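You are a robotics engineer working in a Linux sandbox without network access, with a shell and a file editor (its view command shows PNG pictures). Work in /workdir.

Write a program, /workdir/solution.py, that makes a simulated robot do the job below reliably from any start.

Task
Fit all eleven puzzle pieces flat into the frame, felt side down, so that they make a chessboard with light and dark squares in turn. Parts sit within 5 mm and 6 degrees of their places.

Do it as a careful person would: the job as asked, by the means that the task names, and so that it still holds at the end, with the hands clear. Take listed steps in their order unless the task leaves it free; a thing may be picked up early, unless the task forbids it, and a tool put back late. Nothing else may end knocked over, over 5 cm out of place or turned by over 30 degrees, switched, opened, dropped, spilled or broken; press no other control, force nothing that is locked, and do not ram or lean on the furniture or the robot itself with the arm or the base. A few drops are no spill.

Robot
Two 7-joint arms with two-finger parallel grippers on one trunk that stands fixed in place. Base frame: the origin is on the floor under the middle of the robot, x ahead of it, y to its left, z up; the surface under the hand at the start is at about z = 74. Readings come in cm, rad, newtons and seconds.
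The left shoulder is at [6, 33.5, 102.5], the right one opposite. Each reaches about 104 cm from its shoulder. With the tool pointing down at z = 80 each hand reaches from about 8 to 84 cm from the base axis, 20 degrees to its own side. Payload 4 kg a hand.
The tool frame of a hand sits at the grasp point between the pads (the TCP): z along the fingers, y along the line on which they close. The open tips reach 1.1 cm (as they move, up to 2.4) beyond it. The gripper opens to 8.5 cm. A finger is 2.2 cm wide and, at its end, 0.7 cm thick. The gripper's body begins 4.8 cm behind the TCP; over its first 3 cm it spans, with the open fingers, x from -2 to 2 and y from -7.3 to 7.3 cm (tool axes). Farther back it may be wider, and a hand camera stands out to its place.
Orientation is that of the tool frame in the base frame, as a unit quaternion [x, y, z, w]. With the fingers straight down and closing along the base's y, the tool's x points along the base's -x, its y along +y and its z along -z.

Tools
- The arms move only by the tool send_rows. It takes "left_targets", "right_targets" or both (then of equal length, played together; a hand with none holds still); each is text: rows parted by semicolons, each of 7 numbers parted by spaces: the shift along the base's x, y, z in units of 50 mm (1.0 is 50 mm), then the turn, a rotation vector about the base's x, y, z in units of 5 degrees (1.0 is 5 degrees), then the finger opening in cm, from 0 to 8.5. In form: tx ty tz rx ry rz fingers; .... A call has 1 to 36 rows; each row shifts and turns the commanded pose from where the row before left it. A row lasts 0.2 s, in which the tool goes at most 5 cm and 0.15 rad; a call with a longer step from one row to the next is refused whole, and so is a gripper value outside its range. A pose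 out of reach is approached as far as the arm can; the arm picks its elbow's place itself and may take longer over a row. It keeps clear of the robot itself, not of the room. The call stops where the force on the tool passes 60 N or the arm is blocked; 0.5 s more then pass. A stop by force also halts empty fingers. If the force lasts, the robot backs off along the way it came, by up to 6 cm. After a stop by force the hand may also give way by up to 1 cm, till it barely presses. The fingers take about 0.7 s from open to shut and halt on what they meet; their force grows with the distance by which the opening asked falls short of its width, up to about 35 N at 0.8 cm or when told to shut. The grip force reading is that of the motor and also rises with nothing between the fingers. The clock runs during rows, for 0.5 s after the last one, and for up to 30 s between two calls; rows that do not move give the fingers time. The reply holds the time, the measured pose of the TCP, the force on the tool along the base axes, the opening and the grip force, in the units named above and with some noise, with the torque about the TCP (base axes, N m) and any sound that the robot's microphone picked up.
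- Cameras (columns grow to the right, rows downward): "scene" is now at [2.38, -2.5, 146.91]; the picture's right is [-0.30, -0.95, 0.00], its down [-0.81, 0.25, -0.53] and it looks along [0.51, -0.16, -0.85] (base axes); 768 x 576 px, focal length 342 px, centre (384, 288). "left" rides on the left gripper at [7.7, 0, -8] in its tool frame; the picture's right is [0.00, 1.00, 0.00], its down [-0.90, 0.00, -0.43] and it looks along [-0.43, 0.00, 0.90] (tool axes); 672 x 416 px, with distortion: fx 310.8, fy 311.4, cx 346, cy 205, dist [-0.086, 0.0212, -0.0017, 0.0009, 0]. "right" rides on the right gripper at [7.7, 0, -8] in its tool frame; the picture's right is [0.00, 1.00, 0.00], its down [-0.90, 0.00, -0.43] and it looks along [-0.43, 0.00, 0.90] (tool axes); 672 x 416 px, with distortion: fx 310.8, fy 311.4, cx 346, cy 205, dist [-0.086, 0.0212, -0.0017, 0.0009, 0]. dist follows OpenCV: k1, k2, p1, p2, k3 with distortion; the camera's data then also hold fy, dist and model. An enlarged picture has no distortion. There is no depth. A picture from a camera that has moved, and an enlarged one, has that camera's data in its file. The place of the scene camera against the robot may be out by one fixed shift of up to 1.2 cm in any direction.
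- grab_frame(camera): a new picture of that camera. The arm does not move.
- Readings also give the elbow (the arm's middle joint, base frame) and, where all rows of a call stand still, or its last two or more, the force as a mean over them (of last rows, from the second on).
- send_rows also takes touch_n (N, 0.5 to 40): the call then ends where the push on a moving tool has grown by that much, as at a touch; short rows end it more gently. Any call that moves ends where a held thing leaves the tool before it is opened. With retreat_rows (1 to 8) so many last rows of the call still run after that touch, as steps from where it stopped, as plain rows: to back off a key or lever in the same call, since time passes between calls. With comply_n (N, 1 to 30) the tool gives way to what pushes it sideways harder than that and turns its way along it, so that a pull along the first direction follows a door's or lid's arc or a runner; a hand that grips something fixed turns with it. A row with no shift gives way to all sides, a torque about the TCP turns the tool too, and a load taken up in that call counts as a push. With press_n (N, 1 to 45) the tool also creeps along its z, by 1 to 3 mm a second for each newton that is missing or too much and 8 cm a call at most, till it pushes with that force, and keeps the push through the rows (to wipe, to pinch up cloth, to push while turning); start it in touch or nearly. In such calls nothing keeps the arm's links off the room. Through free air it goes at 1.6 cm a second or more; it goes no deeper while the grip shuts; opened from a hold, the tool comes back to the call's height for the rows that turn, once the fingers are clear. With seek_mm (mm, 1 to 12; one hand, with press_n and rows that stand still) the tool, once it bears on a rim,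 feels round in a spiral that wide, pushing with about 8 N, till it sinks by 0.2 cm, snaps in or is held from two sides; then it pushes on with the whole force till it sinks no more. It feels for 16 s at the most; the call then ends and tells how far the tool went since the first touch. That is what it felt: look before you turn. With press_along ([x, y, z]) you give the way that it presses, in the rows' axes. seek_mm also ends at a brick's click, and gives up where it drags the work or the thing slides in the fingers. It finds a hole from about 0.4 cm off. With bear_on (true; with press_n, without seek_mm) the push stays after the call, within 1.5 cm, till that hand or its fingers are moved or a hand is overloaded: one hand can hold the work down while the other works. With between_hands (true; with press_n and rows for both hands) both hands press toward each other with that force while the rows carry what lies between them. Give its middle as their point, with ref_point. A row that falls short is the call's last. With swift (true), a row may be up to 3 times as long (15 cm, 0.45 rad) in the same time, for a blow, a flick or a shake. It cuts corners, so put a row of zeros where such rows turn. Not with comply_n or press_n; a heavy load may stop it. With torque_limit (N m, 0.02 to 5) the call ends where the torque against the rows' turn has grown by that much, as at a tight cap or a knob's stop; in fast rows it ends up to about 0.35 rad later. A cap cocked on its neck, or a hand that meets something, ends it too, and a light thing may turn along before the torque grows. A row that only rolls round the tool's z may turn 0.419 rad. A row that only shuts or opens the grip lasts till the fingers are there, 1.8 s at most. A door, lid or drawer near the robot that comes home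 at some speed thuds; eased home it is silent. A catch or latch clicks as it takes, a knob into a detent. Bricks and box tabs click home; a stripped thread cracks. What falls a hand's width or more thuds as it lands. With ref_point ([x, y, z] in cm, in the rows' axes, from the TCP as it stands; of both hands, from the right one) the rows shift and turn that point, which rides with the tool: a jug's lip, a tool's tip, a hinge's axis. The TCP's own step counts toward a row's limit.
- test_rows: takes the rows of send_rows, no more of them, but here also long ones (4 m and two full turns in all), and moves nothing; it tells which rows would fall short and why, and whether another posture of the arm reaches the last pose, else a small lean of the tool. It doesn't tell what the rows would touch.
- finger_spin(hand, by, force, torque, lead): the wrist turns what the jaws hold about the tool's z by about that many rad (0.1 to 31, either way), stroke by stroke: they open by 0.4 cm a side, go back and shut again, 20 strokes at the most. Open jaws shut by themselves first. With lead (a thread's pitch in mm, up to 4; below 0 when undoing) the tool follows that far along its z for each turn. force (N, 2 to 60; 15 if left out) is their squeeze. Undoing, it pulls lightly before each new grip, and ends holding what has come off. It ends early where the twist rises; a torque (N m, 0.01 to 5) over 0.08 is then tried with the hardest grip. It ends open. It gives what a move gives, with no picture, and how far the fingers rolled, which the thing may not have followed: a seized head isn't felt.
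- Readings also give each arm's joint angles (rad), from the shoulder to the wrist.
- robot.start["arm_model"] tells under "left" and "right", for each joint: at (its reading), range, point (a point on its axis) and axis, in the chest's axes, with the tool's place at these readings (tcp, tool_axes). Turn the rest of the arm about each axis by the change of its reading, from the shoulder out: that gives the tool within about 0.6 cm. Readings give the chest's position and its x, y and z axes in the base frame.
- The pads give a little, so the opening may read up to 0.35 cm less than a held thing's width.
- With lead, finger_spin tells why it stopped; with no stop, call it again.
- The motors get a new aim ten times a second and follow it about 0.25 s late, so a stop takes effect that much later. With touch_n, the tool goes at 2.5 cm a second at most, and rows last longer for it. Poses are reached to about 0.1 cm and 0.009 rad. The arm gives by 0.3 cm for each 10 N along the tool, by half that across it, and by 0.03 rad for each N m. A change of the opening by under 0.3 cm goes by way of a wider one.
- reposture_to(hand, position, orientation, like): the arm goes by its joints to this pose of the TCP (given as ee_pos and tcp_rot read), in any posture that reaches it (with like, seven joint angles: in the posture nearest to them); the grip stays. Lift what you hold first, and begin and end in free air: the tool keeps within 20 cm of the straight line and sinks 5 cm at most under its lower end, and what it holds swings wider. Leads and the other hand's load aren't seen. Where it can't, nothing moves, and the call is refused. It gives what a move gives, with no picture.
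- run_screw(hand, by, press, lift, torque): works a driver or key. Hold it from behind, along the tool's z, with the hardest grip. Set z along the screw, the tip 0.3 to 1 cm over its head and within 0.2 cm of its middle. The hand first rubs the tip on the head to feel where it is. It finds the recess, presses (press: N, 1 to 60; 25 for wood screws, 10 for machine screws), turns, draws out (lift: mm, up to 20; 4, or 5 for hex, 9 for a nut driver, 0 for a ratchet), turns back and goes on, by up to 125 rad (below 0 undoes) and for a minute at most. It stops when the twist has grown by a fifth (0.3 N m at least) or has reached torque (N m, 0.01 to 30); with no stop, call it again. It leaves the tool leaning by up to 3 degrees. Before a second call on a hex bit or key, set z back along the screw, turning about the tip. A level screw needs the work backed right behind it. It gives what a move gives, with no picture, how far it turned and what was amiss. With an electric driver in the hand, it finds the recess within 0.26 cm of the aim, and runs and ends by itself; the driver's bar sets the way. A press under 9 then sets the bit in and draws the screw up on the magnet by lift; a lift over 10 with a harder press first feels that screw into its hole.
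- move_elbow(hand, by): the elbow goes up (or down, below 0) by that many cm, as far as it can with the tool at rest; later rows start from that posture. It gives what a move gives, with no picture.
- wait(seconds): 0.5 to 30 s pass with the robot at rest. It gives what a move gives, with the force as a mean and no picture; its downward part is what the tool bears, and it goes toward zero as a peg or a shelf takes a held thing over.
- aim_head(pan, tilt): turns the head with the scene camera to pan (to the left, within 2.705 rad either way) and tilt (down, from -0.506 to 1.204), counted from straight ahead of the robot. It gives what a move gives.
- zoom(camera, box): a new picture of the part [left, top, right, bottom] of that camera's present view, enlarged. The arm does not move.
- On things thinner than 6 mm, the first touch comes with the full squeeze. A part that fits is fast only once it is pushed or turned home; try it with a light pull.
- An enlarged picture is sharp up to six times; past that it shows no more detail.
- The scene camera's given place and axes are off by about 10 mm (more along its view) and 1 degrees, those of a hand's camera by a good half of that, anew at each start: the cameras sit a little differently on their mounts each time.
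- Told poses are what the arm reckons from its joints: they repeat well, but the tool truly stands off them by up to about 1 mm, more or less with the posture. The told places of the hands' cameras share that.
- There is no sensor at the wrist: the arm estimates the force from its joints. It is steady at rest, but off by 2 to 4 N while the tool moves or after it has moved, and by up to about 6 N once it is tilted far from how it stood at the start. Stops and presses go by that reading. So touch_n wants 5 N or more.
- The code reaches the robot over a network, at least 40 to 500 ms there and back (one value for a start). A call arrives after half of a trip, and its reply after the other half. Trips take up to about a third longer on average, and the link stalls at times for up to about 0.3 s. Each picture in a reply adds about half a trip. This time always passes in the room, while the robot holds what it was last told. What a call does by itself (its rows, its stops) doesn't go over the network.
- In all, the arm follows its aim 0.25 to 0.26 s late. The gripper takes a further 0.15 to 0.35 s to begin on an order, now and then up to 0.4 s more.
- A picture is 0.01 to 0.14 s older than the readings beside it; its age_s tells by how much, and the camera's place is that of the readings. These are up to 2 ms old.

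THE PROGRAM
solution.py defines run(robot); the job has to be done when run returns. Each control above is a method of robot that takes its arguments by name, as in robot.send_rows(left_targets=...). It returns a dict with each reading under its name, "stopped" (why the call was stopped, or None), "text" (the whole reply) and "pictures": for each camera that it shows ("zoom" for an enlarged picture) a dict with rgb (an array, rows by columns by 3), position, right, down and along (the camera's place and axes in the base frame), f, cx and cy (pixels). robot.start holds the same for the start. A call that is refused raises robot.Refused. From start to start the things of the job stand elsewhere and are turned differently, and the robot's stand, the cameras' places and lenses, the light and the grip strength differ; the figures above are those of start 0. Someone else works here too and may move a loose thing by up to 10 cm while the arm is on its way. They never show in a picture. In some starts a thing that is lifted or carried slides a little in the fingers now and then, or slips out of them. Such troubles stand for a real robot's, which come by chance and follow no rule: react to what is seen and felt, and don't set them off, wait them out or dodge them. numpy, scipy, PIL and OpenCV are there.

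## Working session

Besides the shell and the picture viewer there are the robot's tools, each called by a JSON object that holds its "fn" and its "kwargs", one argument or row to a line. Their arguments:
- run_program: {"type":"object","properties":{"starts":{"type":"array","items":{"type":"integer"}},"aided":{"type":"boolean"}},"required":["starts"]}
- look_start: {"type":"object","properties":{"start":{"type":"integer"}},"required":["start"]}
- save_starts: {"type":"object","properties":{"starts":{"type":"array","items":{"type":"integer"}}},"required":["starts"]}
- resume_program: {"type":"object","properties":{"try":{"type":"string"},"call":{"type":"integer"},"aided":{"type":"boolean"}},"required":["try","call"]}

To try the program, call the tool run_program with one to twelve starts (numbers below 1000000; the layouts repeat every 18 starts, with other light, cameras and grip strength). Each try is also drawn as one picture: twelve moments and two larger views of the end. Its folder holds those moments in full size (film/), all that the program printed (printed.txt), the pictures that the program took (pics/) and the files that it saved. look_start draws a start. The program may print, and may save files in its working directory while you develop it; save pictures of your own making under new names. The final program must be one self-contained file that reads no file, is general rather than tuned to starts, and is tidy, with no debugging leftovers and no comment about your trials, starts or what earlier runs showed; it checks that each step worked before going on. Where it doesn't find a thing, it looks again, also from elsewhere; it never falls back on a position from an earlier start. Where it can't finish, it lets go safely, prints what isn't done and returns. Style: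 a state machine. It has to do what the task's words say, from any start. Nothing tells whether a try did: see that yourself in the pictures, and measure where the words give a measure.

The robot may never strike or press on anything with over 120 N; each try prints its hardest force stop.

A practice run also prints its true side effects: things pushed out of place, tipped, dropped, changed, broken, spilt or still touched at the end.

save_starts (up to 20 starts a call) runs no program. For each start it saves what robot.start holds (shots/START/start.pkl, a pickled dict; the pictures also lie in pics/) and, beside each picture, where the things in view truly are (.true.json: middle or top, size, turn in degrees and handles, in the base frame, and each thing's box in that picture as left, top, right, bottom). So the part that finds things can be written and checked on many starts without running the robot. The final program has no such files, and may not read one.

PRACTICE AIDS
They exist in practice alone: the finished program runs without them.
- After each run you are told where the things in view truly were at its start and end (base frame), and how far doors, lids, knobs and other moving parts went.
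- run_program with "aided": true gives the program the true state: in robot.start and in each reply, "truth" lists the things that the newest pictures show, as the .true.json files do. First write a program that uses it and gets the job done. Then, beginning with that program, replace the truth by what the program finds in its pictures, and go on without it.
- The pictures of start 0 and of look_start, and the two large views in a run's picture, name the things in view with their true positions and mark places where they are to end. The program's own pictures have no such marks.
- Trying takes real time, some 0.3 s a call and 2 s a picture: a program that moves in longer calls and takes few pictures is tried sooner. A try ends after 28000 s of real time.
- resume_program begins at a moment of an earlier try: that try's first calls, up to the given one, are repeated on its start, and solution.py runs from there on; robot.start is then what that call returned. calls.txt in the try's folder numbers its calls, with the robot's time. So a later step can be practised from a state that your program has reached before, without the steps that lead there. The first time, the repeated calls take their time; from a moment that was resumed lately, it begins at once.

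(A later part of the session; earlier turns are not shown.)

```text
{'stopped': None, 'text': 'every row is in reach', 'every row is in reach': '', 'truth': [{'name': 'puzzle frame', 'centre': [68.6, 0.2, 74.8], 'size': [19.3, 19.3, 1.6], 'yaw': 166.0, 'tilt': 0, 'foot_top_z': [74.0, 75.6]}, {'name': 'puzzle piece', 'centre': [46.9, -28.0, 74.9], 'size': [3.9, 7.9, 1.8], 'yaw': 173.0, 'tilt': 0, 'foot_top_z': [74.0, 75.8]}, {'name': 'puzzle piece', 'centre': [34.4, -47.8, 74.9], 'size': [5.9, 5.9, 1.8], 'yaw': 17.0, 'tilt': 0, 'foot_top_z': [74.0, 75.8]}, {'name': 'puzzle piece', 'centre': [46.8, -18.1, 74.9], 'size': [7.9, 3.9, 1.8], 'yaw': -36.0, 'tilt': 0, 'foot_top_z': [74.0, 75.8]}, {'name': 'puzzle piece', 'centre': [43.4, 0.4, 74.9], 'size': [3.9, 7.9, 1.8], 'yaw': -88.0, 'tilt': 0, 'foot_top_z': [74.0, 75.8]}, {'name': 'puzzle piece', 'centre': [44.9, -55.9, 74.9], 'size': [3.9, 7.9, 1.8], 'yaw': -111.0, 'tilt': 0, 'foot_top_z': [74.0, 75.8]}, {'name': 'puzzle piece', 'centre': [69.6, 20.8, 74.9], 'size': [3.9, 5.9, 1.8], 'yaw': 115.0, 'tilt': 0, 'foot_top_z': [74.0, 75.8]}, {'name': 'puzzle piece', 'centre': [33.0, -2.5, 74.9], 'size': [5.9, 5.9, 1.8], 'yaw': 10.0, 'tilt': 0, 'foot_top_z': [74.0, 75.8]}, {'name': 'puzzle piece', 'centre': [34.4, -32.2, 74.9], 'size': [5.9, 5.9, 1.8], 'yaw': -46.0, 'tilt': 0, 'foot_top_z': [74.0, 75.8]}, {'name': 'puzzle piece', 'centre': [43.1, 20.0, 74.9], 'size': [5.9, 5.9, 1.8], 'yaw': -70.0, 'tilt': 0, 'foot_top_z': [74.0, 75.8]}, {'name': 'puzzle piece', 'centre': [36.7, -13.3, 74.9], 'size': [5.9, 5.9, 1.8], 'yaw': -41.0, 'tilt': 0, 'foot_top_z': [74.0, 75.8]}, {'name': 'puzzle piece', 'centre': [29.7, 21.2, 74.9], 'size': [7.9, 3.9, 1.8], 'yaw': 91.0, 'tilt': 0, 'foot_top_z': [74.0, 75.8]}, {'name': 'gear cover', 'centre':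 [34.7, -70.0, 75.3], 'size': [6.8, 3.6, 2.6], 'yaw': -90.0, 'tilt': 0, 'foot_top_z': [74.0, 76.6]}, {'name': 'new gear', 'centre': [44.7, -66.0, 76.0], 'size': [2.5, 2.3, 1.6], 'yaw': -90.0, 'tilt': 0, 'foot_top_z': [75.2, 76.7]}], 'pictures': {}}

start 5: the program ran to its end; ended at 12 s after 16 calls; force stops 0; side effects: none; picture: runs/005_start5/film.png
truly, at the start (base frame, cm): puzzle frame middle [69.6, -0.2, 74.8], turned 3.0 degrees; puzzle piece middle [61.4, -15.7, 74.9], turned -72.0 degrees; puzzle piece middle [56.9, -39.8, 74.9], turned 61.0 degrees; puzzle piece middle [82.0, -21.2, 74.9], turned 68.0 degrees; puzzle piece middle [74.0, 17.9, 74.9], turned 32.0 degrees; puzzle piece middle [55.5, -28.8, 74.9], turned -94.0 degrees; puzzle piece middle [47.7, 35.8, 74.9], turned -138.0 degrees; puzzle piece middle [61.8, 20.6, 74.9], turned -90.0 degrees; puzzle piece middle [47.9, 4.6, 74.9], turned 61.0 degrees; puzzle piece middle [58.1, 30.7, 74.9], turned -62.0 degrees; puzzle piece middle [50.6, -6.3, 74.9], turned -125.0 degrees; puzzle piece middle [48.4, 18.3, 74.9], turned 97.0 degrees; trackball ball middle [71.7, -41.9, 76.5], turned 150.0 degrees; small dish middle [71.7, -41.9, 75.1], turned -118.0 degrees
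truly, at the end (base frame, cm): puzzle frame middle [69.6, -0.2, 74.8], turned 3.0 degrees; puzzle piece middle [61.4, -15.7, 74.9], turned -72.0 degrees; puzzle piece middle [56.9, -39.8, 74.9], turned 61.0 degrees; puzzle piece middle [82.0, -21.2, 74.9], turned 68.0 degrees; puzzle piece middle [74.0, 17.9, 74.9], turned 32.0 degrees; puzzle piece middle [55.5, -28.8, 74.9], turned -94.0 degrees; puzzle piece middle [47.7, 35.8, 74.9], turned -138.0 degrees; puzzle piece middle [61.8, 20.6, 74.9], turned -90.0 degrees; puzzle piece middle [47.9, 4.6, 74.9], turned 61.0 degrees; puzzle piece middle [58.1, 30.7, 74.9], turned -62.0 degrees; puzzle piece middle [50.6, -6.3, 74.9], turned -125.0 degrees; puzzle piece middle [48.4, 18.3, 74.9], turned 97.0 degrees; gear cover middle [49.7, -60.0, 75.3], turned -90.0 degrees
': [47.9, 4.6, 74.9], 'size': [5.9, 5.9, 1.8], 'yaw': 61.0, 'tilt': 0, 'foot_top_z': [74.0, 75.8]}, {'name': 'puzzle piece', 'centre': [58.1, 30.7, 74.9], 'size': [5.9, 5.9, 1.8], 'yaw': -62.0, 'tilt': 0, 'foot_top_z': [74.0, 75.8]}, {'name': 'puzzle piece', 'centre': [50.6, -6.3, 74.9], 'size': [5.9, 5.9, 1.8], 'yaw': -125.0, 'tilt': 0, 'foot_top_z': [74.0, 75.8]}, {'name': 'puzzle piece', 'centre': [48.4, 18.3, 74.9], 'size': [7.9, 3.9, 1.8], 'yaw': 97.0, 'tilt': 0, 'foot_top_z': [74.0, 75.8]}, {'name': 'gear cover', 'centre': [49.7, -60.0, 75.3], 'size': [6.8, 3.6, 2.6], 'yaw': -90.0, 'tilt': 0, 'foot_top_z': [74.0, 76.6]}], 'pictures': {}}
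{'stopped': None, 'text': 'every row is in reach', 'every row is in reach': '', 'truth': [{'name': 'puzzle frame', 'centre': [69.6, -0.2, 74.8], 'size': [19.3, 19.3, 1.6], 'yaw': 3.0, 'tilt': 0, 'foot_top_z': [74.0, 75.6]}, {'name': 'puzzle piece', 'centre': [61.4, -15.7, 74.9], 'size': [3.9, 7.9, 1.8], 'yaw': -72.0, 'tilt': 0, 'foot_top_z': [74.0, 75.8]}, {'name': 'puzzle piece', 'centre': [56.9, -39.8, 74.9], 'size': [5.9, 5.9, 1.8], 'yaw': 61.0, 'tilt': 0, 'foot_top_z': [74.0, 75.8]}, {'name': 'puzzle piece', 'centre': [82.0, -21.2, 74.9], 'size': [7.9, 3.9, 1.8], 'yaw': 68.0, 'tilt': 0, 'foot_top_z': [74.0, 75.8]}, {'name': 'puzzle piece', 'centre': [74.0, 17.9, 74.9], 'size': [3.9, 7.9, 1.8], 'yaw': 32.0, 'tilt': 0, 'foot_top_z': [74.0, 75.8]}, {'name': 'puzzle piece', 'centre': [55.5, -28.8, 74.9], 'size': [3.9, 7.9, 1.8], 'yaw': -94.0, 'tilt': 0, 'foot_top_z': [74.0, 75.8]}, {'name': 'puzzle piece', 'centre': [47.7, 35.8, 74.9], 'size': [3.9, 5.9, 1.8], 'yaw': -138.0, 'tilt': 0, 'foot_top_z': [74.0, 75.8]}, {'name': 'puzzle piece', 'centre': [61.8, 20.6, 74.9], 'size': [5.9, 5.9, 1.8], 'yaw': -90.0, 'tilt': 0, 'foot_top_z': [74.0, 75.8]}, {'name': 'puzzle piece', 'centre': [47.9, 4.6, 74.9], 'size': [5.9, 5.9, 1.8], 'yaw': 61.0, 'tilt': 0, 'foot_top_z': [74.0, 75.8]}, {'name': 'puzzle piece', 'centre': [58.1, 30.7, 74.9], 'size': [5.9, 5.9, 1.8], 'yaw': -62.0, 'tilt': 0, 'foot_top_z': [74.0, 75.8]}, {'name': 'puzzle piece', 'centre': [50.6, -6.3, 74.9], 'size': [5.9, 5.9, 1.8], 'yaw': -125.0, 'tilt': 0, 'foot_top_z': [74.0, 75.8]}, {'name': 'puzzle piece', 'centre': [48.4, 18.3, 74.9], 'size': [7.9, 3.9, 1.8], 'yaw': 97.0, 'tilt': 0, 'foot_top_z': [74.0, 75.8]}, {'name': 'gear cover', 'centre': [49.7, -60.0, 75.3], 'size': [6.8, 3.6, 2.6], 'yaw': -90.0, 'tilt': 0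, 'foot_top_z': [74.0, 76.6]}], 'pictures': {}}

start 6: the program ran to its end; ended at 13 s after 16 calls; force stops 0; side effects: none; picture: runs/005_start6/film.png
truly, at the start (base frame, cm): puzzle frame middle [77.7, -5.5, 74.8], turned -101.0 degrees; puzzle piece middle [59.4, -11.1, 74.9], turned -149.0 degrees; puzzle piece middle [56.3, -22.4, 74.9], turned -33.0 degrees; puzzle piece middle [63.4, -41.2, 74.9], turned 9.0 degrees; puzzle piece middle [79.3, 22.0, 74.9], turned 106.0 degrees; puzzle piece middle [71.9, -26.0, 74.9], turned 103.0 degrees; puzzle piece middle [51.1, 9.4, 74.9], turned 97.0 degrees; puzzle piece middle [57.5, 29.2, 74.9], turned -81.0 degrees; puzzle piece middle [54.3, -1.2, 74.9], turned 14.0 degrees; puzzle piece middle [67.3, 34.3, 74.9], turned -41.0 degrees; puzzle piece middle [55.1, 18.0, 74.9], turned 4.0 degrees; puzzle piece middle [64.2, 12.2, 74.9], turned -60.0 degrees; trackball ball middle [76.0, -41.1, 76.5], turned -157.0 degrees
truly, at the end (base frame, cm): puzzle frame middle [77.7, -5.5, 74.8], turned -101.0 degrees; puzzle piece middle [59.4, -11.1, 74.9], turned -149.0 degrees; puzzle piece middle [56.3, -22.4, 74.9], turned -33.0 degrees; puzzle piece middle [63.4, -41.2, 74.9], turned 9.0 degrees; puzzle piece middle [79.3, 22.0, 74.9], turned 106.0 degrees; puzzle piece middle [71.9, -26.0, 74.9], turned 103.0 degrees; puzzle piece middle [51.1, 9.4, 74.9], turned 97.0 degrees; puzzle piece middle [57.5, 29.2, 74.9], turned -81.0 degrees; puzzle piece middle [54.3, -1.2, 74.9], turned 14.0 degrees; puzzle piece middle [67.3, 34.3, 74.9], turned -41.0 degrees; puzzle piece middle [55.1, 18.0, 74.9], turned 4.0 degrees; puzzle piece middle [64.2, 12.2, 74.9], turned -60.0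 degrees; gear cover middle [54.7, -60.0, 75.3], turned -90.0 degrees
': [54.3, -1.2, 74.9], 'size': [5.9, 5.9, 1.8], 'yaw': 14.0, 'tilt': 0, 'foot_top_z': [74.0, 75.8]}, {'name': 'puzzle piece', 'centre': [67.3, 34.3, 74.9], 'size': [5.9, 5.9, 1.8], 'yaw': -41.0, 'tilt': 0, 'foot_top_z': [74.0, 75.8]}, {'name': 'puzzle piece', 'centre': [55.1, 18.0, 74.9], 'size': [5.9, 5.9, 1.8], 'yaw': 4.0, 'tilt': 0, 'foot_top_z': [74.0, 75.8]}, {'name': 'puzzle piece', 'centre': [64.2, 12.2, 74.9], 'size': [7.9, 3.9, 1.8], 'yaw': -60.0, 'tilt': 0, 'foot_top_z': [74.0, 75.8]}, {'name': 'gear cover', 'centre': [54.7, -60.0, 75.3], 'size': [6.8, 3.6, 2.6], 'yaw': -90.0, 'tilt': 0, 'foot_top_z': [74.0, 76.6]}], 'pictures': {}}
{'stopped': None, 'text': 'every row is in reach', 'every row is in reach': '', 'truth': [{'name': 'puzzle frame', 'centre': [77.7, -5.5, 74.8], 'size': [19.3, 19.3, 1.6], 'yaw': -101.0, 'tilt': 0, 'foot_top_z': [74.0, 75.6]}, {'name': 'puzzle piece', 'centre': [59.4, -11.1, 74.9], 'size': [3.9, 7.9, 1.8], 'yaw': -149.0, 'tilt': 0, 'foot_top_z': [74.0, 75.8]}, {'name': 'puzzle piece', 'centre': [56.3, -22.4, 74.9], 'size': [5.9, 5.9, 1.8], 'yaw': -33.0, 'tilt': 0, 'foot_top_z': [74.0, 75.8]}, {'name': 'puzzle piece', 'centre': [63.4, -41.2, 74.9], 'size': [7.9, 3.9, 1.8], 'yaw': 9.0, 'tilt': 0, 'foot_top_z': [74.0, 75.8]}, {'name': 'puzzle piece', 'centre': [79.3, 22.0, 74.9], 'size': [3.9, 7.9, 1.8], 'yaw': 106.0, 'tilt': 0, 'foot_top_z': [74.0, 75.8]}, {'name': 'puzzle piece', 'centre': [71.9, -26.0, 74.9], 'size': [3.9, 7.9, 1.8], 'yaw': 103.0, 'tilt': 0, 'foot_top_z': [74.0, 75.8]}, {'name': 'puzzle piece', 'centre': [51.1, 9.4, 74.9], 'size': [3.9, 5.9, 1.8], 'yaw': 97.0, 'tilt': 0, 'foot_top_z': [74.0, 75.8]}, {'name': 'puzzle piece', 'centre': [57.5, 29.2,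 74.9], 'size': [5.9, 5.9, 1.8], 'yaw': -81.0, 'tilt': 0, 'foot_top_z': [74.0, 75.8]}, {'name': 'puzzle piece', 'centre': [54.3, -1.2, 74.9], 'size': [5.9, 5.9, 1.8], 'yaw': 14.0, 'tilt': 0, 'foot_top_z': [74.0, 75.8]}, {'name': 'puzzle piece', 'centre': [67.3, 34.3, 74.9], 'size': [5.9, 5.9, 1.8], 'yaw': -41.0, 'tilt': 0, 'foot_top_z': [74.0, 75.8]}, {'name': 'puzzle piece', 'centre': [55.1, 18.0, 74.9], 'size': [5.9, 5.9, 1.8], 'yaw': 4.0, 'tilt': 0, 'foot_top_z': [74.0, 75.8]}, {'name': 'puzzle piece', 'centre': [64.2, 12.2, 74.9], 'size': [7.9, 3.9, 1.8], 'yaw': -60.0, 'tilt': 0, 'foot_top_z': [74.0, 75.8]}, {'name': 'gear cover', 'centre': [54.7, -60.0, 75.3], 'size': [6.8, 3.6, 2.6], 'yaw': -90.0, 'tilt': 0, 'foot_top_z': [74.0, 76.6]}], 'pictures': {}}

start 7: the program ran to its end; ended at 15 s after 16 calls; force stops 0; side effects: none; picture: runs/005_start7/film.png
truly, at the start (base frame, cm): puzzle frame middle [54.7, 0.8, 74.8], turned -176.0 degrees; puzzle piece middle [64.4, -34.0, 74.9], turned 32.0 degrees; puzzle piece middle [51.0, -47.5, 74.9], turned 56.0 degrees; puzzle piece middle [49.6, -28.7, 74.9], turned -108.0 degrees; puzzle piece middle [74.5, -11.9, 74.9], turned 36.0 degrees; puzzle piece middle [51.5, -18.7, 74.9], turned 94.0 degrees; puzzle piece middle [49.8, 25.8, 74.9], turned -20.0 degrees; puzzle piece middle [57.8, 33.6, 74.9], turned 96.0 degrees; puzzle piece middle [62.3, -18.2, 74.9], turned -20.0 degrees; puzzle piece middle [76.2, 25.3, 74.9], turned -22.0 degrees; puzzle piece middle [66.6, 19.2, 74.9], turned 117.0 degrees; puzzle piece middle [81.4, 4.7, 74.9], turned -34.0 degrees
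truly, at the end (base frame, cm): puzzle frame middle [54.7, 0.8, 74.8], turned -176.0 degrees; puzzle piece middle [64.4, -34.0, 74.9], turned 32.0 degrees; puzzle piece middle [51.0, -47.5, 74.9], turned 56.0 degrees; puzzle piece middle [49.6, -28.7, 74.9], turned -108.0 degrees; puzzle piece middle [74.5, -11.9, 74.9], turned 36.0 degrees; puzzle piece middle [51.5, -18.7, 74.9], turned 94.0 degrees; puzzle piece middle [49.8, 25.8, 74.9], turned -20.0 degrees; puzzle piece middle [57.8, 33.6, 74.9], turned 96.0 degrees; puzzle piece middle [62.3, -18.2, 74.9], turned -20.0 degrees; puzzle piece middle [76.2, 25.3, 74.9], turned -22.0 degrees; puzzle piece middle [66.6, 19.2, 74.9], turned 117.0 degrees; puzzle piece middle [81.4, 4.7, 74.9], turned -34.0 degrees; gear cover middle [49.7, -65.0, 75.3], turned -90.0 degrees
2.3, -18.2, 74.9], 'size': [5.9, 5.9, 1.8], 'yaw': -20.0, 'tilt': 0, 'foot_top_z': [74.0, 75.8]}, {'name': 'puzzle piece', 'centre': [76.2, 25.3, 74.9], 'size': [5.9, 5.9, 1.8], 'yaw': -22.0, 'tilt': 0, 'foot_top_z': [74.0, 75.8]}, {'name': 'puzzle piece', 'centre': [66.6, 19.2, 74.9], 'size': [5.9, 5.9, 1.8], 'yaw': 117.0, 'tilt': 0, 'foot_top_z': [74.0, 75.8]}, {'name': 'puzzle piece', 'centre': [81.4, 4.7, 74.9], 'size': [7.9, 3.9, 1.8], 'yaw': -34.0, 'tilt': 0, 'foot_top_z': [74.0, 75.8]}, {'name': 'gear cover', 'centre': [49.7, -65.0, 75.3], 'size': [6.8, 3.6, 2.6], 'yaw': -90.0, 'tilt': 0, 'foot_top_z': [74.0, 76.6]}], 'pictures': {}}
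{'stopped': None, 'text': 'every row is in reach', 'every row is in reach': '', 'truth': [{'name': 'puzzle frame', 'centre': [54.7, 0.8, 74.8], 'size': [19.3, 19.3, 1.6], 'yaw': -176.0, 'tilt': 0, 'foot_top_z': [74.0, 75.6]}, {'name': 'puzzle piece', 'centre': [64.4, -34.0, 74.9], 'size': [3.9, 7.9, 1.8], 'yaw': 32.0, 'tilt': 0, 'foot_top_z': [74.0, 75.8]}, {'name': 'puzzle piece', 'centre': [51.0, -47.5, 74.9], 'size': [5.9, 5.9, 1.8], 'yaw': 56.0, 'tilt': 0, 'foot_top_z': [74.0, 75.8]}, {'name': 'puzzle piece', 'centre': [49.6, -28.7, 74.9], 'size': [7.9, 3.9, 1.8], 'yaw': -108.0, 'tilt': 0, 'foot_top_z': [74.0, 75.8]}, {'name': 'puzzle piece', 'centre': [74.5, -11.9, 74.9], 'size': [3.9, 7.9, 1.8], 'yaw': 36.0, 'tilt': 0, 'foot_top_z': [74.0, 75.8]}, {'name': 'puzzle piece', 'centre': [51.5, -18.7, 74.9], 'size': [3.9, 7.9, 1.8], 'yaw': 94.0, 'tilt': 0, 'foot_top_z': [74.0, 75.8]}, {'name': 'puzzle piece', 'centre': [49.8, 25.8, 74.9], 'size': [3.9, 5.9, 1.8], 'yaw': -20.0, 'tilt': 0, 'foot_top_z': [74.0, 75.8]}, {'name': 'puzzle piece', 'centre': [57.8, 33.6, 74.9], 'size': [5.9, 5.9, 1.8], 'yaw': 96.0, 'tilt': 0, 'foot_top_z': [74.0, 75.8]}, {'name': 'puzzle piece', 'centre': [62.3, -18.2, 74.9], 'size': [5.9, 5.9, 1.8], 'yaw': -20.0, 'tilt': 0, 'foot_top_z': [74.0, 75.8]}, {'name': 'puzzle piece', 'centre': [76.2, 25.3, 74.9], 'size': [5.9, 5.9, 1.8], 'yaw': -22.0, 'tilt': 0, 'foot_top_z': [74.0, 75.8]}, {'name': 'puzzle piece', 'centre': [66.6, 19.2, 74.9], 'size': [5.9, 5.9, 1.8], 'yaw': 117.0, 'tilt': 0, 'foot_top_z': [74.0, 75.8]}, {'name': 'puzzle piece', 'centre': [81.4, 4.7, 74.9], 'size': [7.9, 3.9, 1.8], 'yaw': -34.0, 'tilt': 0, 'foot_top_z': [74.0, 75.8]}, {'name': 'gear cover', 'centre': [49.7, -65.0, 75.3], 'size': [6.8, 3.6, 2.6], 'yaw': -90.0, 'tilt':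 0, 'foot_top_z': [74.0, 76.6]}], 'pictures': {}}

start 8: the program ran to its end; ended at 12 s after 16 calls; force stops 0; side effects: none; picture: runs/005_start8/film.png
truly, at the start (base frame, cm): puzzle frame middle [73.7, -7.0, 74.8], turned -90.0 degrees; puzzle piece middle [57.1, -10.9, 74.9], turned -35.0 degrees; puzzle piece middle [59.0, -28.8, 74.9], turned 179.0 degrees; puzzle piece middle [66.5, -49.5, 74.9], turned -100.0 degrees; puzzle piece middle [83.0, 34.4, 74.9], turned -140.0 degrees; puzzle piece middle [68.1, -28.1, 74.9], turned 35.0 degrees; puzzle piece middle [55.1, 2.6, 74.9], turned 101.0 degrees; puzzle piece middle [70.9, 17.6, 74.9], turned 32.0 degrees; puzzle piece middle [78.1, -29.1, 74.9], turned -109.0 degrees; puzzle piece middle [71.6, 8.1, 74.9], turned -88.0 degrees; puzzle piece middle [85.7, 14.8, 74.9], turned 143.0 degrees; puzzle piece middle [57.1, 13.7, 74.9], turned -91.0 degrees; trackball ball middle [76.6, -43.9, 76.5], turned -150.0 degrees; small dish middle [76.6, -43.9, 75.1], turned -58.0 degrees; gear cover middle [59.7, -65.0, 75.3], turned -90.0 degrees; new gear middle [69.7, -61.0, 76.0], turned -90.0 degrees
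truly, at the end (base frame, cm): puzzle frame middle [73.7, -7.0, 74.8], turned -90.0 degrees; puzzle piece middle [57.1, -10.9, 74.9], turned -35.0 degrees; puzzle piece middle [59.0, -28.8, 74.9], turned 179.0 degrees; puzzle piece middle [66.5, -49.5, 74.9], turned -100.0 degrees; puzzle piece middle [83.0, 34.4, 74.9], turned -140.0 degrees; puzzle piece middle [68.1, -28.1, 74.9], turned 35.0 degrees; puzzle piece middle [55.1, 2.6, 74.9], turned 101.0 degrees; puzzle piece middle [70.9, 17.6, 74.9], turned 32.0 degrees; puzzle piece middle [78.1, -29.1, 74.9], turned -109.0 degrees; puzzle piece middle [71.6, 8.1, 74.9], turned -88.0 degrees; puzzle piece middle [85.7, 14.8, 74.9], turned 143.0 degrees; puzzle piece middle [57.1, 13.7, 74.9], turned -91.0 degrees
, 'yaw': -109.0, 'tilt': 0, 'foot_top_z': [74.0, 75.8]}, {'name': 'puzzle piece', 'centre': [71.6, 8.1, 74.9], 'size': [5.9, 5.9, 1.8], 'yaw': -88.0, 'tilt': 0, 'foot_top_z': [74.0, 75.8]}, {'name': 'puzzle piece', 'centre': [85.7, 14.8, 74.9], 'size': [5.9, 5.9, 1.8], 'yaw': 143.0, 'tilt': 0, 'foot_top_z': [74.0, 75.8]}, {'name': 'puzzle piece', 'centre': [57.1, 13.7, 74.9], 'size': [7.9, 3.9, 1.8], 'yaw': -91.0, 'tilt': 0, 'foot_top_z': [74.0, 75.8]}], 'pictures': {}}
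{'stopped': None, 'text': 'right hand would fall short: row 1, 2, 3 (row 1: joint 6, 7 at its end (1 is at the shoulder); short by 43.3 cm and 0.0 rad; another posture of the arm reaches the last pose)', 'right hand would fall short': 'row 1, 2, 3 (row 1: joint 6, 7 at its end (1 is at the shoulder); short by 43.3 cm and 0.0 rad; another posture of the arm reaches the last pose)', 'truth': [{'name': 'puzzle frame', 'centre': [73.7, -7.0, 74.8], 'size': [19.3, 19.3, 1.6], 'yaw': -90.0, 'tilt': 0, 'foot_top_z': [74.0, 75.6]}, {'name': 'puzzle piece', 'centre': [57.1, -10.9, 74.9], 'size': [3.9, 7.9, 1.8], 'yaw': -35.0, 'tilt': 0, 'foot_top_z': [74.0, 75.8]}, {'name': 'puzzle piece', 'centre': [59.0, -28.8, 74.9], 'size': [5.9, 5.9, 1.8], 'yaw': 179.0, 'tilt': 0, 'foot_top_z': [74.0, 75.8]}, {'name': 'puzzle piece', 'centre': [66.5, -49.5, 74.9], 'size': [7.9, 3.9, 1.8], 'yaw': -100.0, 'tilt': 0, 'foot_top_z': [74.0, 75.8]}, {'name': 'puzzle piece', 'centre': [83.0, 34.4, 74.9], 'size': [3.9, 7.9, 1.8], 'yaw': -140.0, 'tilt': 0, 'foot_top_z': [74.0, 75.8]}, {'name': 'puzzle piece', 'centre': [68.1, -28.1, 74.9], 'size': [3.9, 7.9, 1.8], 'yaw': 35.0, 'tilt': 0, 'foot_top_z': [74.0, 75.8]}, {'name': 'puzzle piece', 'centre': [55.1, 2.6, 74.9], 'size': [3.9, 5.9, 1.8], 'yaw': 101.0, 'tilt': 0, 'foot_top_z': [74.0, 75.8]}, {'name': 'puzzle piece', 'centre': [70.9, 17.6, 74.9], 'size': [5.9, 5.9, 1.8], 'yaw': 32.0, 'tilt': 0, 'foot_top_z': [74.0, 75.8]}, {'name': 'puzzle piece', 'centre': [78.1, -29.1, 74.9], 'size': [5.9, 5.9, 1.8], 'yaw': -109.0, 'tilt': 0, 'foot_top_z': [74.0, 75.8]}, {'name': 'puzzle piece', 'centre': [71.6, 8.1, 74.9], 'size': [5.9, 5.9, 1.8], 'yaw': -88.0, 'tilt': 0, 'foot_top_z': [74.0, 75.8]}, {'name': 'puzzle piece', 'centre': [85.7, 14.8, 74.9], 'size':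 [5.9, 5.9, 1.8], 'yaw': 143.0, 'tilt': 0, 'foot_top_z': [74.0, 75.8]}, {'name': 'puzzle piece', 'centre': [57.1, 13.7, 74.9], 'size': [7.9, 3.9, 1.8], 'yaw': -91.0, 'tilt': 0, 'foot_top_z': [74.0, 75.8]}], 'pictures': {}}

start 9: the program ran to its end; ended at 13 s after 16 calls; force stops 0; side effects: none; picture: runs/005_start9/film.png
truly, at the start (base frame, cm): puzzle frame middle [73.1, 7.2, 74.8], turned -7.0 degrees; puzzle piece middle [82.6, -10.0, 74.9], turned 102.0 degrees; puzzle piece middle [67.3, -33.4, 74.9], turned -91.0 degrees; puzzle piece middle [45.1, -25.7, 74.9], turned -90.0 degrees; puzzle piece middle [67.4, 22.8, 74.9], turned 104.0 degrees; puzzle piece middle [47.2, -10.6, 74.9], turned -131.0 degrees; puzzle piece middle [50.8, -1.9, 74.9], turned 99.0 degrees; puzzle piece middle [48.5, 37.3, 74.9], turned 129.0 degrees; puzzle piece middle [71.2, -12.0, 74.9], turned -137.0 degrees; puzzle piece middle [56.2, 14.8, 74.9], turned -160.0 degrees; puzzle piece middle [53.6, 25.5, 74.9], turned -119.0 degrees; puzzle piece middle [69.8, 38.1, 74.9], turned 79.0 degrees
truly, at the end (base frame, cm): puzzle frame middle [73.1, 7.2, 74.8], turned -7.0 degrees; puzzle piece middle [82.6, -10.0, 74.9], turned 102.0 degrees; puzzle piece middle [67.3, -33.4, 74.9], turned -91.0 degrees; puzzle piece middle [45.1, -25.7, 74.9], turned -90.0 degrees; puzzle piece middle [67.4, 22.8, 74.9], turned 104.0 degrees; puzzle piece middle [47.2, -10.6, 74.9], turned -131.0 degrees; puzzle piece middle [50.8, -1.9, 74.9], turned 99.0 degrees; puzzle piece middle [48.5, 37.3, 74.9], turned 129.0 degrees; puzzle piece middle [71.2, -12.0, 74.9], turned -137.0 degrees; puzzle piece middle [56.2, 14.8, 74.9], turned -160.0 degrees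; puzzle piece middle [53.6, 25.5, 74.9], turned -119.0 degrees; puzzle piece middle [69.8, 38.1, 74.9], turned 79.0 degrees; gear cover middle [49.7, -55.0, 75.3], turned -90.0 degrees
2.0, 74.9], 'size': [5.9, 5.9, 1.8], 'yaw': -137.0, 'tilt': 0, 'foot_top_z': [74.0, 75.8]}, {'name': 'puzzle piece', 'centre': [56.2, 14.8, 74.9], 'size': [5.9, 5.9, 1.8], 'yaw': -160.0, 'tilt': 0, 'foot_top_z': [74.0, 75.8]}, {'name': 'puzzle piece', 'centre': [53.6, 25.5, 74.9], 'size': [5.9, 5.9, 1.8], 'yaw': -119.0, 'tilt': 0, 'foot_top_z': [74.0, 75.8]}, {'name': 'puzzle piece', 'centre': [69.8, 38.1, 74.9], 'size': [7.9, 3.9, 1.8], 'yaw': 79.0, 'tilt': 0, 'foot_top_z': [74.0, 75.8]}, {'name': 'gear cover', 'centre': [49.7, -55.0, 75.3], 'size': [6.8, 3.6, 2.6], 'yaw': -90.0, 'tilt': 0, 'foot_top_z': [74.0, 76.6]}], 'pictures': {}}
{'stopped': None, 'text': 'every row is in reach', 'every row is in reach': '', 'truth': [{'name': 'puzzle frame', 'centre': [73.1, 7.2, 74.8], 'size': [19.3, 19.3, 1.6], 'yaw': -7.0, 'tilt': 0, 'foot_top_z': [74.0, 75.6]}, {'name': 'puzzle piece', 'centre': [82.6, -10.0, 74.9], 'size': [3.9, 7.9, 1.8], 'yaw': 102.0, 'tilt': 0, 'foot_top_z': [74.0, 75.8]}, {'name': 'puzzle piece', 'centre': [67.3, -33.4, 74.9], 'size': [5.9, 5.9, 1.8], 'yaw': -91.0, 'tilt': 0, 'foot_top_z': [74.0, 75.8]}, {'name': 'puzzle piece', 'centre': [45.1, -25.7, 74.9], 'size': [7.9, 3.9, 1.8], 'yaw': -90.0, 'tilt': 0, 'foot_top_z': [74.0, 75.8]}, {'name': 'puzzle piece', 'centre': [67.4, 22.8, 74.9], 'size': [3.9, 7.9, 1.8], 'yaw': 104.0, 'tilt': 0, 'foot_top_z': [74.0, 75.8]}, {'name': 'puzzle piece', 'centre': [47.2, -10.6, 74.9], 'size': [3.9, 7.9, 1.8], 'yaw': -131.0, 'tilt': 0, 'foot_top_z': [74.0, 75.8]}, {'name': 'puzzle piece', 'centre': [50.8, -1.9, 74.9], 'size': [3.9, 5.9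, 1.8], 'yaw': 99.0, 'tilt': 0, 'foot_top_z': [74.0, 75.8]}, {'name': 'puzzle piece', 'centre': [48.5, 37.3, 74.9], 'size': [5.9, 5.9, 1.8], 'yaw': 129.0, 'tilt': 0, 'foot_top_z': [74.0, 75.8]}, {'name': 'puzzle piece', 'centre': [71.2, -12.0, 74.9], 'size': [5.9, 5.9, 1.8], 'yaw': -137.0, 'tilt': 0, 'foot_top_z': [74.0, 75.8]}, {'name': 'puzzle piece', 'centre': [56.2, 14.8, 74.9], 'size': [5.9, 5.9, 1.8], 'yaw': -160.0, 'tilt': 0, 'foot_top_z': [74.0, 75.8]}, {'name': 'puzzle piece', 'centre': [53.6, 25.5, 74.9], 'size': [5.9, 5.9, 1.8], 'yaw': -119.0, 'tilt': 0, 'foot_top_z': [74.0, 75.8]}, {'name': 'puzzle piece', 'centre': [69.8, 38.1, 74.9], 'size': [7.9, 3.9, 1.8], 'yaw': 79.0, 'tilt': 0, 'foot_top_z': [74.0, 75.8]}, {'name': 'gear cover', 'centre': [49.7, -55.0, 75.3], 'size': [6.8, 3.6, 2.6], 'yaw': -90.0, 'tilt': 0, 'foot_top_z': [74.0, 76.6]}], 'pictures': {}}

start 12: the program ran to its end; ended at 13 s after 16 calls; force stops 0; side effects: none; picture: runs/005_start12/film.png
truly, at the start (base frame, cm): puzzle frame middle [66.7, -7.2, 74.8], turned 131.0 degrees; puzzle piece middle [37.1, -33.1, 74.9], turned -26.0 degrees; puzzle piece middle [49.6, -36.9, 74.9], turned -59.0 degrees; puzzle piece middle [74.8, -26.9, 74.9], turned -18.0 degrees; puzzle piece middle [38.9, -5.1, 74.9], turned 14.0 degrees; puzzle piece middle [46.7, -14.7, 74.9], turned -62.0 degrees; puzzle piece middle [59.6, 14.3, 74.9], turned 120.0 degrees; puzzle piece middle [63.3, 27.9, 74.9], turned 9.0 degrees; puzzle piece middle [36.8, -50.5, 74.9], turned 21.0 degrees; puzzle piece middle [40.6, 29.5, 74.9], turned -18.0 degrees; puzzle piece middle [34.8, -17.3, 74.9], turned -175.0 degrees; puzzle piece middle [79.1, 12.9, 74.9], turned 101.0 degrees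; trackball ball middle [68.6, -43.1, 76.5], turned 175.0 degrees; small dish middle [68.6, -43.1, 75.1], turned -93.0 degrees
truly, at the end (base frame, cm): puzzle frame middle [66.7, -7.2, 74.8], turned 131.0 degrees; puzzle piece middle [37.1, -33.1, 74.9], turned -26.0 degrees; puzzle piece middle [49.6, -36.9, 74.9], turned -59.0 degrees; puzzle piece middle [74.8, -26.9, 74.9], turned -18.0 degrees; puzzle piece middle [38.9, -5.1, 74.9], turned 14.0 degrees; puzzle piece middle [46.7, -14.7, 74.9], turned -62.0 degrees; puzzle piece middle [59.6, 14.3, 74.9], turned 120.0 degrees; puzzle piece middle [63.3, 27.9, 74.9], turned 9.0 degrees; puzzle piece middle [36.8, -50.5, 74.9], turned 21.0 degrees; puzzle piece middle [40.6, 29.5, 74.9], turned -18.0 degrees; puzzle piece middle [34.8, -17.3, 74.9], turned -175.0 degrees; puzzle piece middle [79.1, 12.9, 74.9], turned 101.0 degrees; gear cover middle [39.7, -65.0, 75.3], turned -90.0 degrees; new gear middle [49.7, -61.0, 76.0], turned -90.0 degrees; gear holder middle [49.7, -65.0, 75.0], turned -90.0 degrees
9.7, -65.0, 75.3], 'size': [6.8, 3.6, 2.6], 'yaw': -90.0, 'tilt': 0, 'foot_top_z': [74.0, 76.6]}, {'name': 'new gear', 'centre': [49.7, -61.0, 76.0], 'size': [2.5, 2.3, 1.6], 'yaw': -90.0, 'tilt': 0, 'foot_top_z': [75.2, 76.7]}, {'name': 'gear holder', 'centre': [49.7, -65.0, 75.0], 'size': [13.0, 6.0, 2.1], 'yaw': -90.0, 'tilt': 0, 'foot_top_z': [74.0, 76.1]}], 'pictures': {}}
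{'stopped': None, 'text': 'every row is in reach', 'every row is in reach': '', 'truth': [{'name': 'puzzle frame', 'centre': [66.7, -7.2, 74.8], 'size': [19.3, 19.3, 1.6], 'yaw': 131.0, 'tilt': 0, 'foot_top_z': [74.0, 75.6]}, {'name': 'puzzle piece', 'centre': [37.1, -33.1, 74.9], 'size': [3.9, 7.9, 1.8], 'yaw': -26.0, 'tilt': 0, 'foot_top_z': [74.0, 75.8]}, {'name': 'puzzle piece', 'centre': [49.6, -36.9, 74.9], 'size': [5.9, 5.9, 1.8], 'yaw': -59.0, 'tilt': 0, 'foot_top_z': [74.0, 75.8]}, {'name': 'puzzle piece', 'centre': [74.8, -26.9, 74.9], 'size': [7.9, 3.9, 1.8], 'yaw': -18.0, 'tilt': 0, 'foot_top_z': [74.0, 75.8]}, {'name': 'puzzle piece', 'centre': [38.9, -5.1, 74.9], 'size': [3.9, 7.9, 1.8], 'yaw': 14.0, 'tilt': 0, 'foot_top_z': [74.0, 75.8]}, {'name': 'puzzle piece', 'centre': [46.7, -14.7, 74.9], 'size': [3.9, 7.9, 1.8], 'yaw': -62.0, 'tilt': 0, 'foot_top_z': [74.0, 75.8]}, {'name': 'puzzle piece', 'centre': [59.6, 14.3, 74.9], 'size': [3.9, 5.9, 1.8], 'yaw': 120.0, 'tilt': 0, 'foot_top_z': [74.0, 75.8]}, {'name': 'puzzle piece', 'centre': [63.3, 27.9, 74.9], 'size': [5.9, 5.9, 1.8], 'yaw': 9.0, 'tilt': 0, 'foot_top_z': [74.0, 75.8]}, {'name': 'puzzle piece', 'centre': [36.8, -50.5, 74.9], 'size': [5.9, 5.9, 1.8], 'yaw': 21.0, 'tilt': 0, 'foot_top_z': [74.0, 75.8]}, {'name': 'puzzle piece', 'centre': [40.6, 29.5, 74.9], 'size': [5.9, 5.9, 1.8], 'yaw': -18.0, 'tilt': 0, 'foot_top_z': [74.0, 75.8]}, {'name': 'puzzle piece', 'centre': [34.8, -17.3, 74.9], 'size': [5.9, 5.9, 1.8], 'yaw': -175.0, 'tilt': 0, 'foot_top_z': [74.0, 75.8]}, {'name': 'puzzle piece', 'centre': [79.1, 12.9, 74.9], 'size': [7.9, 3.9, 1.8], 'yaw': 101.0, 'tilt': 0, 'foot_top_z': [74.0, 75.8]}, {'name': 'gear cover', 'centre': [39.7, -65.0, 75.3], 'size': [6.8, 3.6, 2.6], 'yaw': -90.0, 'tilt':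 0, 'foot_top_z': [74.0, 76.6]}, {'name': 'new gear', 'centre': [49.7, -61.0, 76.0], 'size': [2.5, 2.3, 1.6], 'yaw': -90.0, 'tilt': 0, 'foot_top_z': [75.2, 76.7]}, {'name': 'gear holder', 'centre': [49.7, -65.0, 75.0], 'size': [13.0, 6.0, 2.1], 'yaw': -90.0, 'tilt': 0, 'foot_top_z': [74.0, 76.1]}], 'pictures': {}}

start 13: the program ran to its end; ended at 13 s after 16 calls; force stops 0; side effects: none; picture: runs/005_start13/film.png
truly, at the start (base frame, cm): puzzle frame middle [43.7, -7.0, 74.8], turned -90.0 degrees; puzzle piece middle [36.8, -27.3, 74.9], turned 8.0 degrees; puzzle piece middle [32.0, -48.6, 74.9], turned 158.0 degrees; puzzle piece middle [49.6, -33.5, 74.9], turned 175.0 degrees; puzzle piece middle [59.9, 19.2, 74.9], turned 44.0 degrees; puzzle piece middle [22.9, -41.8, 74.9], turned 175.0 degrees; puzzle piece middle [27.9, 20.2, 74.9], turned 150.0 degrees; puzzle piece middle [23.1, 32.0, 74.9], turned -31.0 degrees; puzzle piece middle [63.9, -13.6, 74.9], turned 72.0 degrees; puzzle piece middle [56.1, 30.9, 74.9], turned 23.0 degrees; puzzle piece middle [28.4, 5.3, 74.9], turned 58.0 degrees; puzzle piece middle [50.8, 10.7, 74.9], turned -2.0 degrees; trackball ball middle [46.1, -46.5, 76.5], turned 147.0 degrees; small dish middle [46.1, -46.5, 75.1], turned -121.0 degrees
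truly, at the end (base frame, cm): puzzle frame middle [43.7, -7.0, 74.8], turned -90.0 degrees; puzzle piece middle [36.8, -27.3, 74.9], turned 8.0 degrees; puzzle piece middle [32.0, -48.6, 74.9], turned 158.0 degrees; puzzle piece middle [49.6, -33.5, 74.9], turned 175.0 degrees; puzzle piece middle [59.9, 19.2, 74.9], turned 44.0 degrees; puzzle piece middle [22.9, -41.8, 74.9], turned 175.0 degrees; puzzle piece middle [27.9, 20.2, 74.9], turned 150.0 degrees; puzzle piece middle [23.1, 32.0, 74.9], turned -31.0 degrees; puzzle piece middle [63.9, -13.6, 74.9], turned 72.0 degrees; puzzle piece middle [56.1, 30.9, 74.9], turned 23.0 degrees; puzzle piece middle [28.4, 5.3, 74.9], turned 58.0 degrees; puzzle piece middle [50.8, 10.7, 74.9], turned -2.0 degrees; trackball ball middle [46.1, -46.5, 76.5], turned 147.0 degrees; new gear middle [39.7, -61.0, 76.0], turned -90.0 degrees; small dish middle [46.1, -46.5, 75.1], turned -121.0 degrees; gear cover middle [29.7, -65.0, 75.3], turned -90.0 degrees
[46.1, -46.5, 75.1], 'size': [6.6, 6.6, 2.2], 'yaw': -121.0, 'tilt': 0, 'foot_top_z': [74.0, 76.2]}, {'name': 'gear cover', 'centre': [29.7, -65.0, 75.3], 'size': [6.8, 3.6, 2.6], 'yaw': -90.0, 'tilt': 0, 'foot_top_z': [74.0, 76.6]}], 'pictures': {}}
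{'stopped': None, 'text': 'every row is in reach', 'every row is in reach': '', 'truth': [{'name': 'puzzle frame', 'centre': [43.7, -7.0, 74.8], 'size': [19.3, 19.3, 1.6], 'yaw': -90.0, 'tilt': 0, 'foot_top_z': [74.0, 75.6]}, {'name': 'puzzle piece', 'centre': [36.8, -27.3, 74.9], 'size': [3.9, 7.9, 1.8], 'yaw': 8.0, 'tilt': 0, 'foot_top_z': [74.0, 75.8]}, {'name': 'puzzle piece', 'centre': [32.0, -48.6, 74.9], 'size': [5.9, 5.9, 1.8], 'yaw': 158.0, 'tilt': 0, 'foot_top_z': [74.0, 75.8]}, {'name': 'puzzle piece', 'centre': [49.6, -33.5, 74.9], 'size': [7.9, 3.9, 1.8], 'yaw': 175.0, 'tilt': 0, 'foot_top_z': [74.0, 75.8]}, {'name': 'puzzle piece', 'centre': [59.9, 19.2, 74.9], 'size': [3.9, 7.9, 1.8], 'yaw': 44.0, 'tilt': 0, 'foot_top_z': [74.0, 75.8]}, {'name': 'puzzle piece', 'centre': [22.9, -41.8, 74.9], 'size': [3.9, 7.9, 1.8], 'yaw': 175.0, 'tilt': 0, 'foot_top_z': [74.0, 75.8]}, {'name': 'puzzle piece', 'centre': [27.9, 20.2, 74.9], 'size': [3.9, 5.9, 1.8], 'yaw': 150.0, 'tilt': 0, 'foot_top_z': [74.0, 75.8]}, {'name': 'puzzle piece', 'centre': [23.1, 32.0, 74.9], 'size': [5.9, 5.9, 1.8], 'yaw': -31.0, 'tilt': 0, 'foot_top_z': [74.0, 75.8]}, {'name': 'puzzle piece', 'centre': [63.9, -13.6, 74.9], 'size': [5.9, 5.9, 1.8], 'yaw': 72.0, 'tilt': 0, 'foot_top_z': [74.0, 75.8]}, {'name': 'puzzle piece', 'centre': [56.1, 30.9, 74.9], 'size': [5.9, 5.9, 1.8], 'yaw': 23.0, 'tilt': 0, 'foot_top_z': [74.0, 75.8]}, {'name': 'puzzle piece', 'centre': [28.4, 5.3, 74.9], 'size': [5.9, 5.9, 1.8], 'yaw': 58.0, 'tilt': 0, 'foot_top_z': [74.0, 75.8]}, {'name': 'puzzle piece', 'centre': [50.8, 10.7, 74.9], 'size': [7.9, 3.9, 1.8], 'yaw': -2.0, 'tilt': 0, 'foot_top_z': [74.0, 75.8]}, {'name': 'trackball ball', 'centre': [46.1, -46.5, 76.5], 'size': [4.0, 4.0, 4.0], 'yaw': 147.0, 'tilt':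 0, 'foot_top_z': [74.5, 78.5]}, {'name': 'new gear', 'centre': [39.7, -61.0, 76.0], 'size': [2.5, 2.3, 1.6], 'yaw': -90.0, 'tilt': 0, 'foot_top_z': [75.2, 76.7]}, {'name': 'small dish', 'centre': [46.1, -46.5, 75.1], 'size': [6.6, 6.6, 2.2], 'yaw': -121.0, 'tilt': 0, 'foot_top_z': [74.0, 76.2]}, {'name': 'gear cover', 'centre': [29.7, -65.0, 75.3], 'size': [6.8, 3.6, 2.6], 'yaw': -90.0, 'tilt': 0, 'foot_top_z': [74.0, 76.6]}], 'pictures': {}}

start 15: the program ran to its end; ended at 13 s after 16 calls; force stops 0; side effects: none; picture: runs/005_start15/film.png
truly, at the start (base frame, cm): puzzle frame middle [65.5, -15.9, 74.8], turned 88.0 degrees; puzzle piece middle [72.9, -37.3, 74.9], turned -86.0 degrees; puzzle piece middle [54.7, -62.6, 74.9], turned 32.0 degrees; puzzle piece middle [58.6, -32.1, 74.9], turned 7.0 degrees; puzzle piece middle [53.0, 2.0, 74.9], turned 58.0 degrees; puzzle piece middle [58.6, -42.1, 74.9], turned -117.0 degrees; puzzle piece middle [59.5, 10.9, 74.9], turned 81.0 degrees; puzzle piece middle [75.3, 5.9, 74.9], turned 103.0 degrees; puzzle piece middle [59.0, -51.5, 74.9], turned 100.0 degrees; puzzle piece middle [77.4, 21.2, 74.9], turned 153.0 degrees; puzzle piece middle [49.7, -13.5, 74.9], turned -94.0 degrees; puzzle piece middle [86.1, -24.9, 74.9], turned 5.0 degrees
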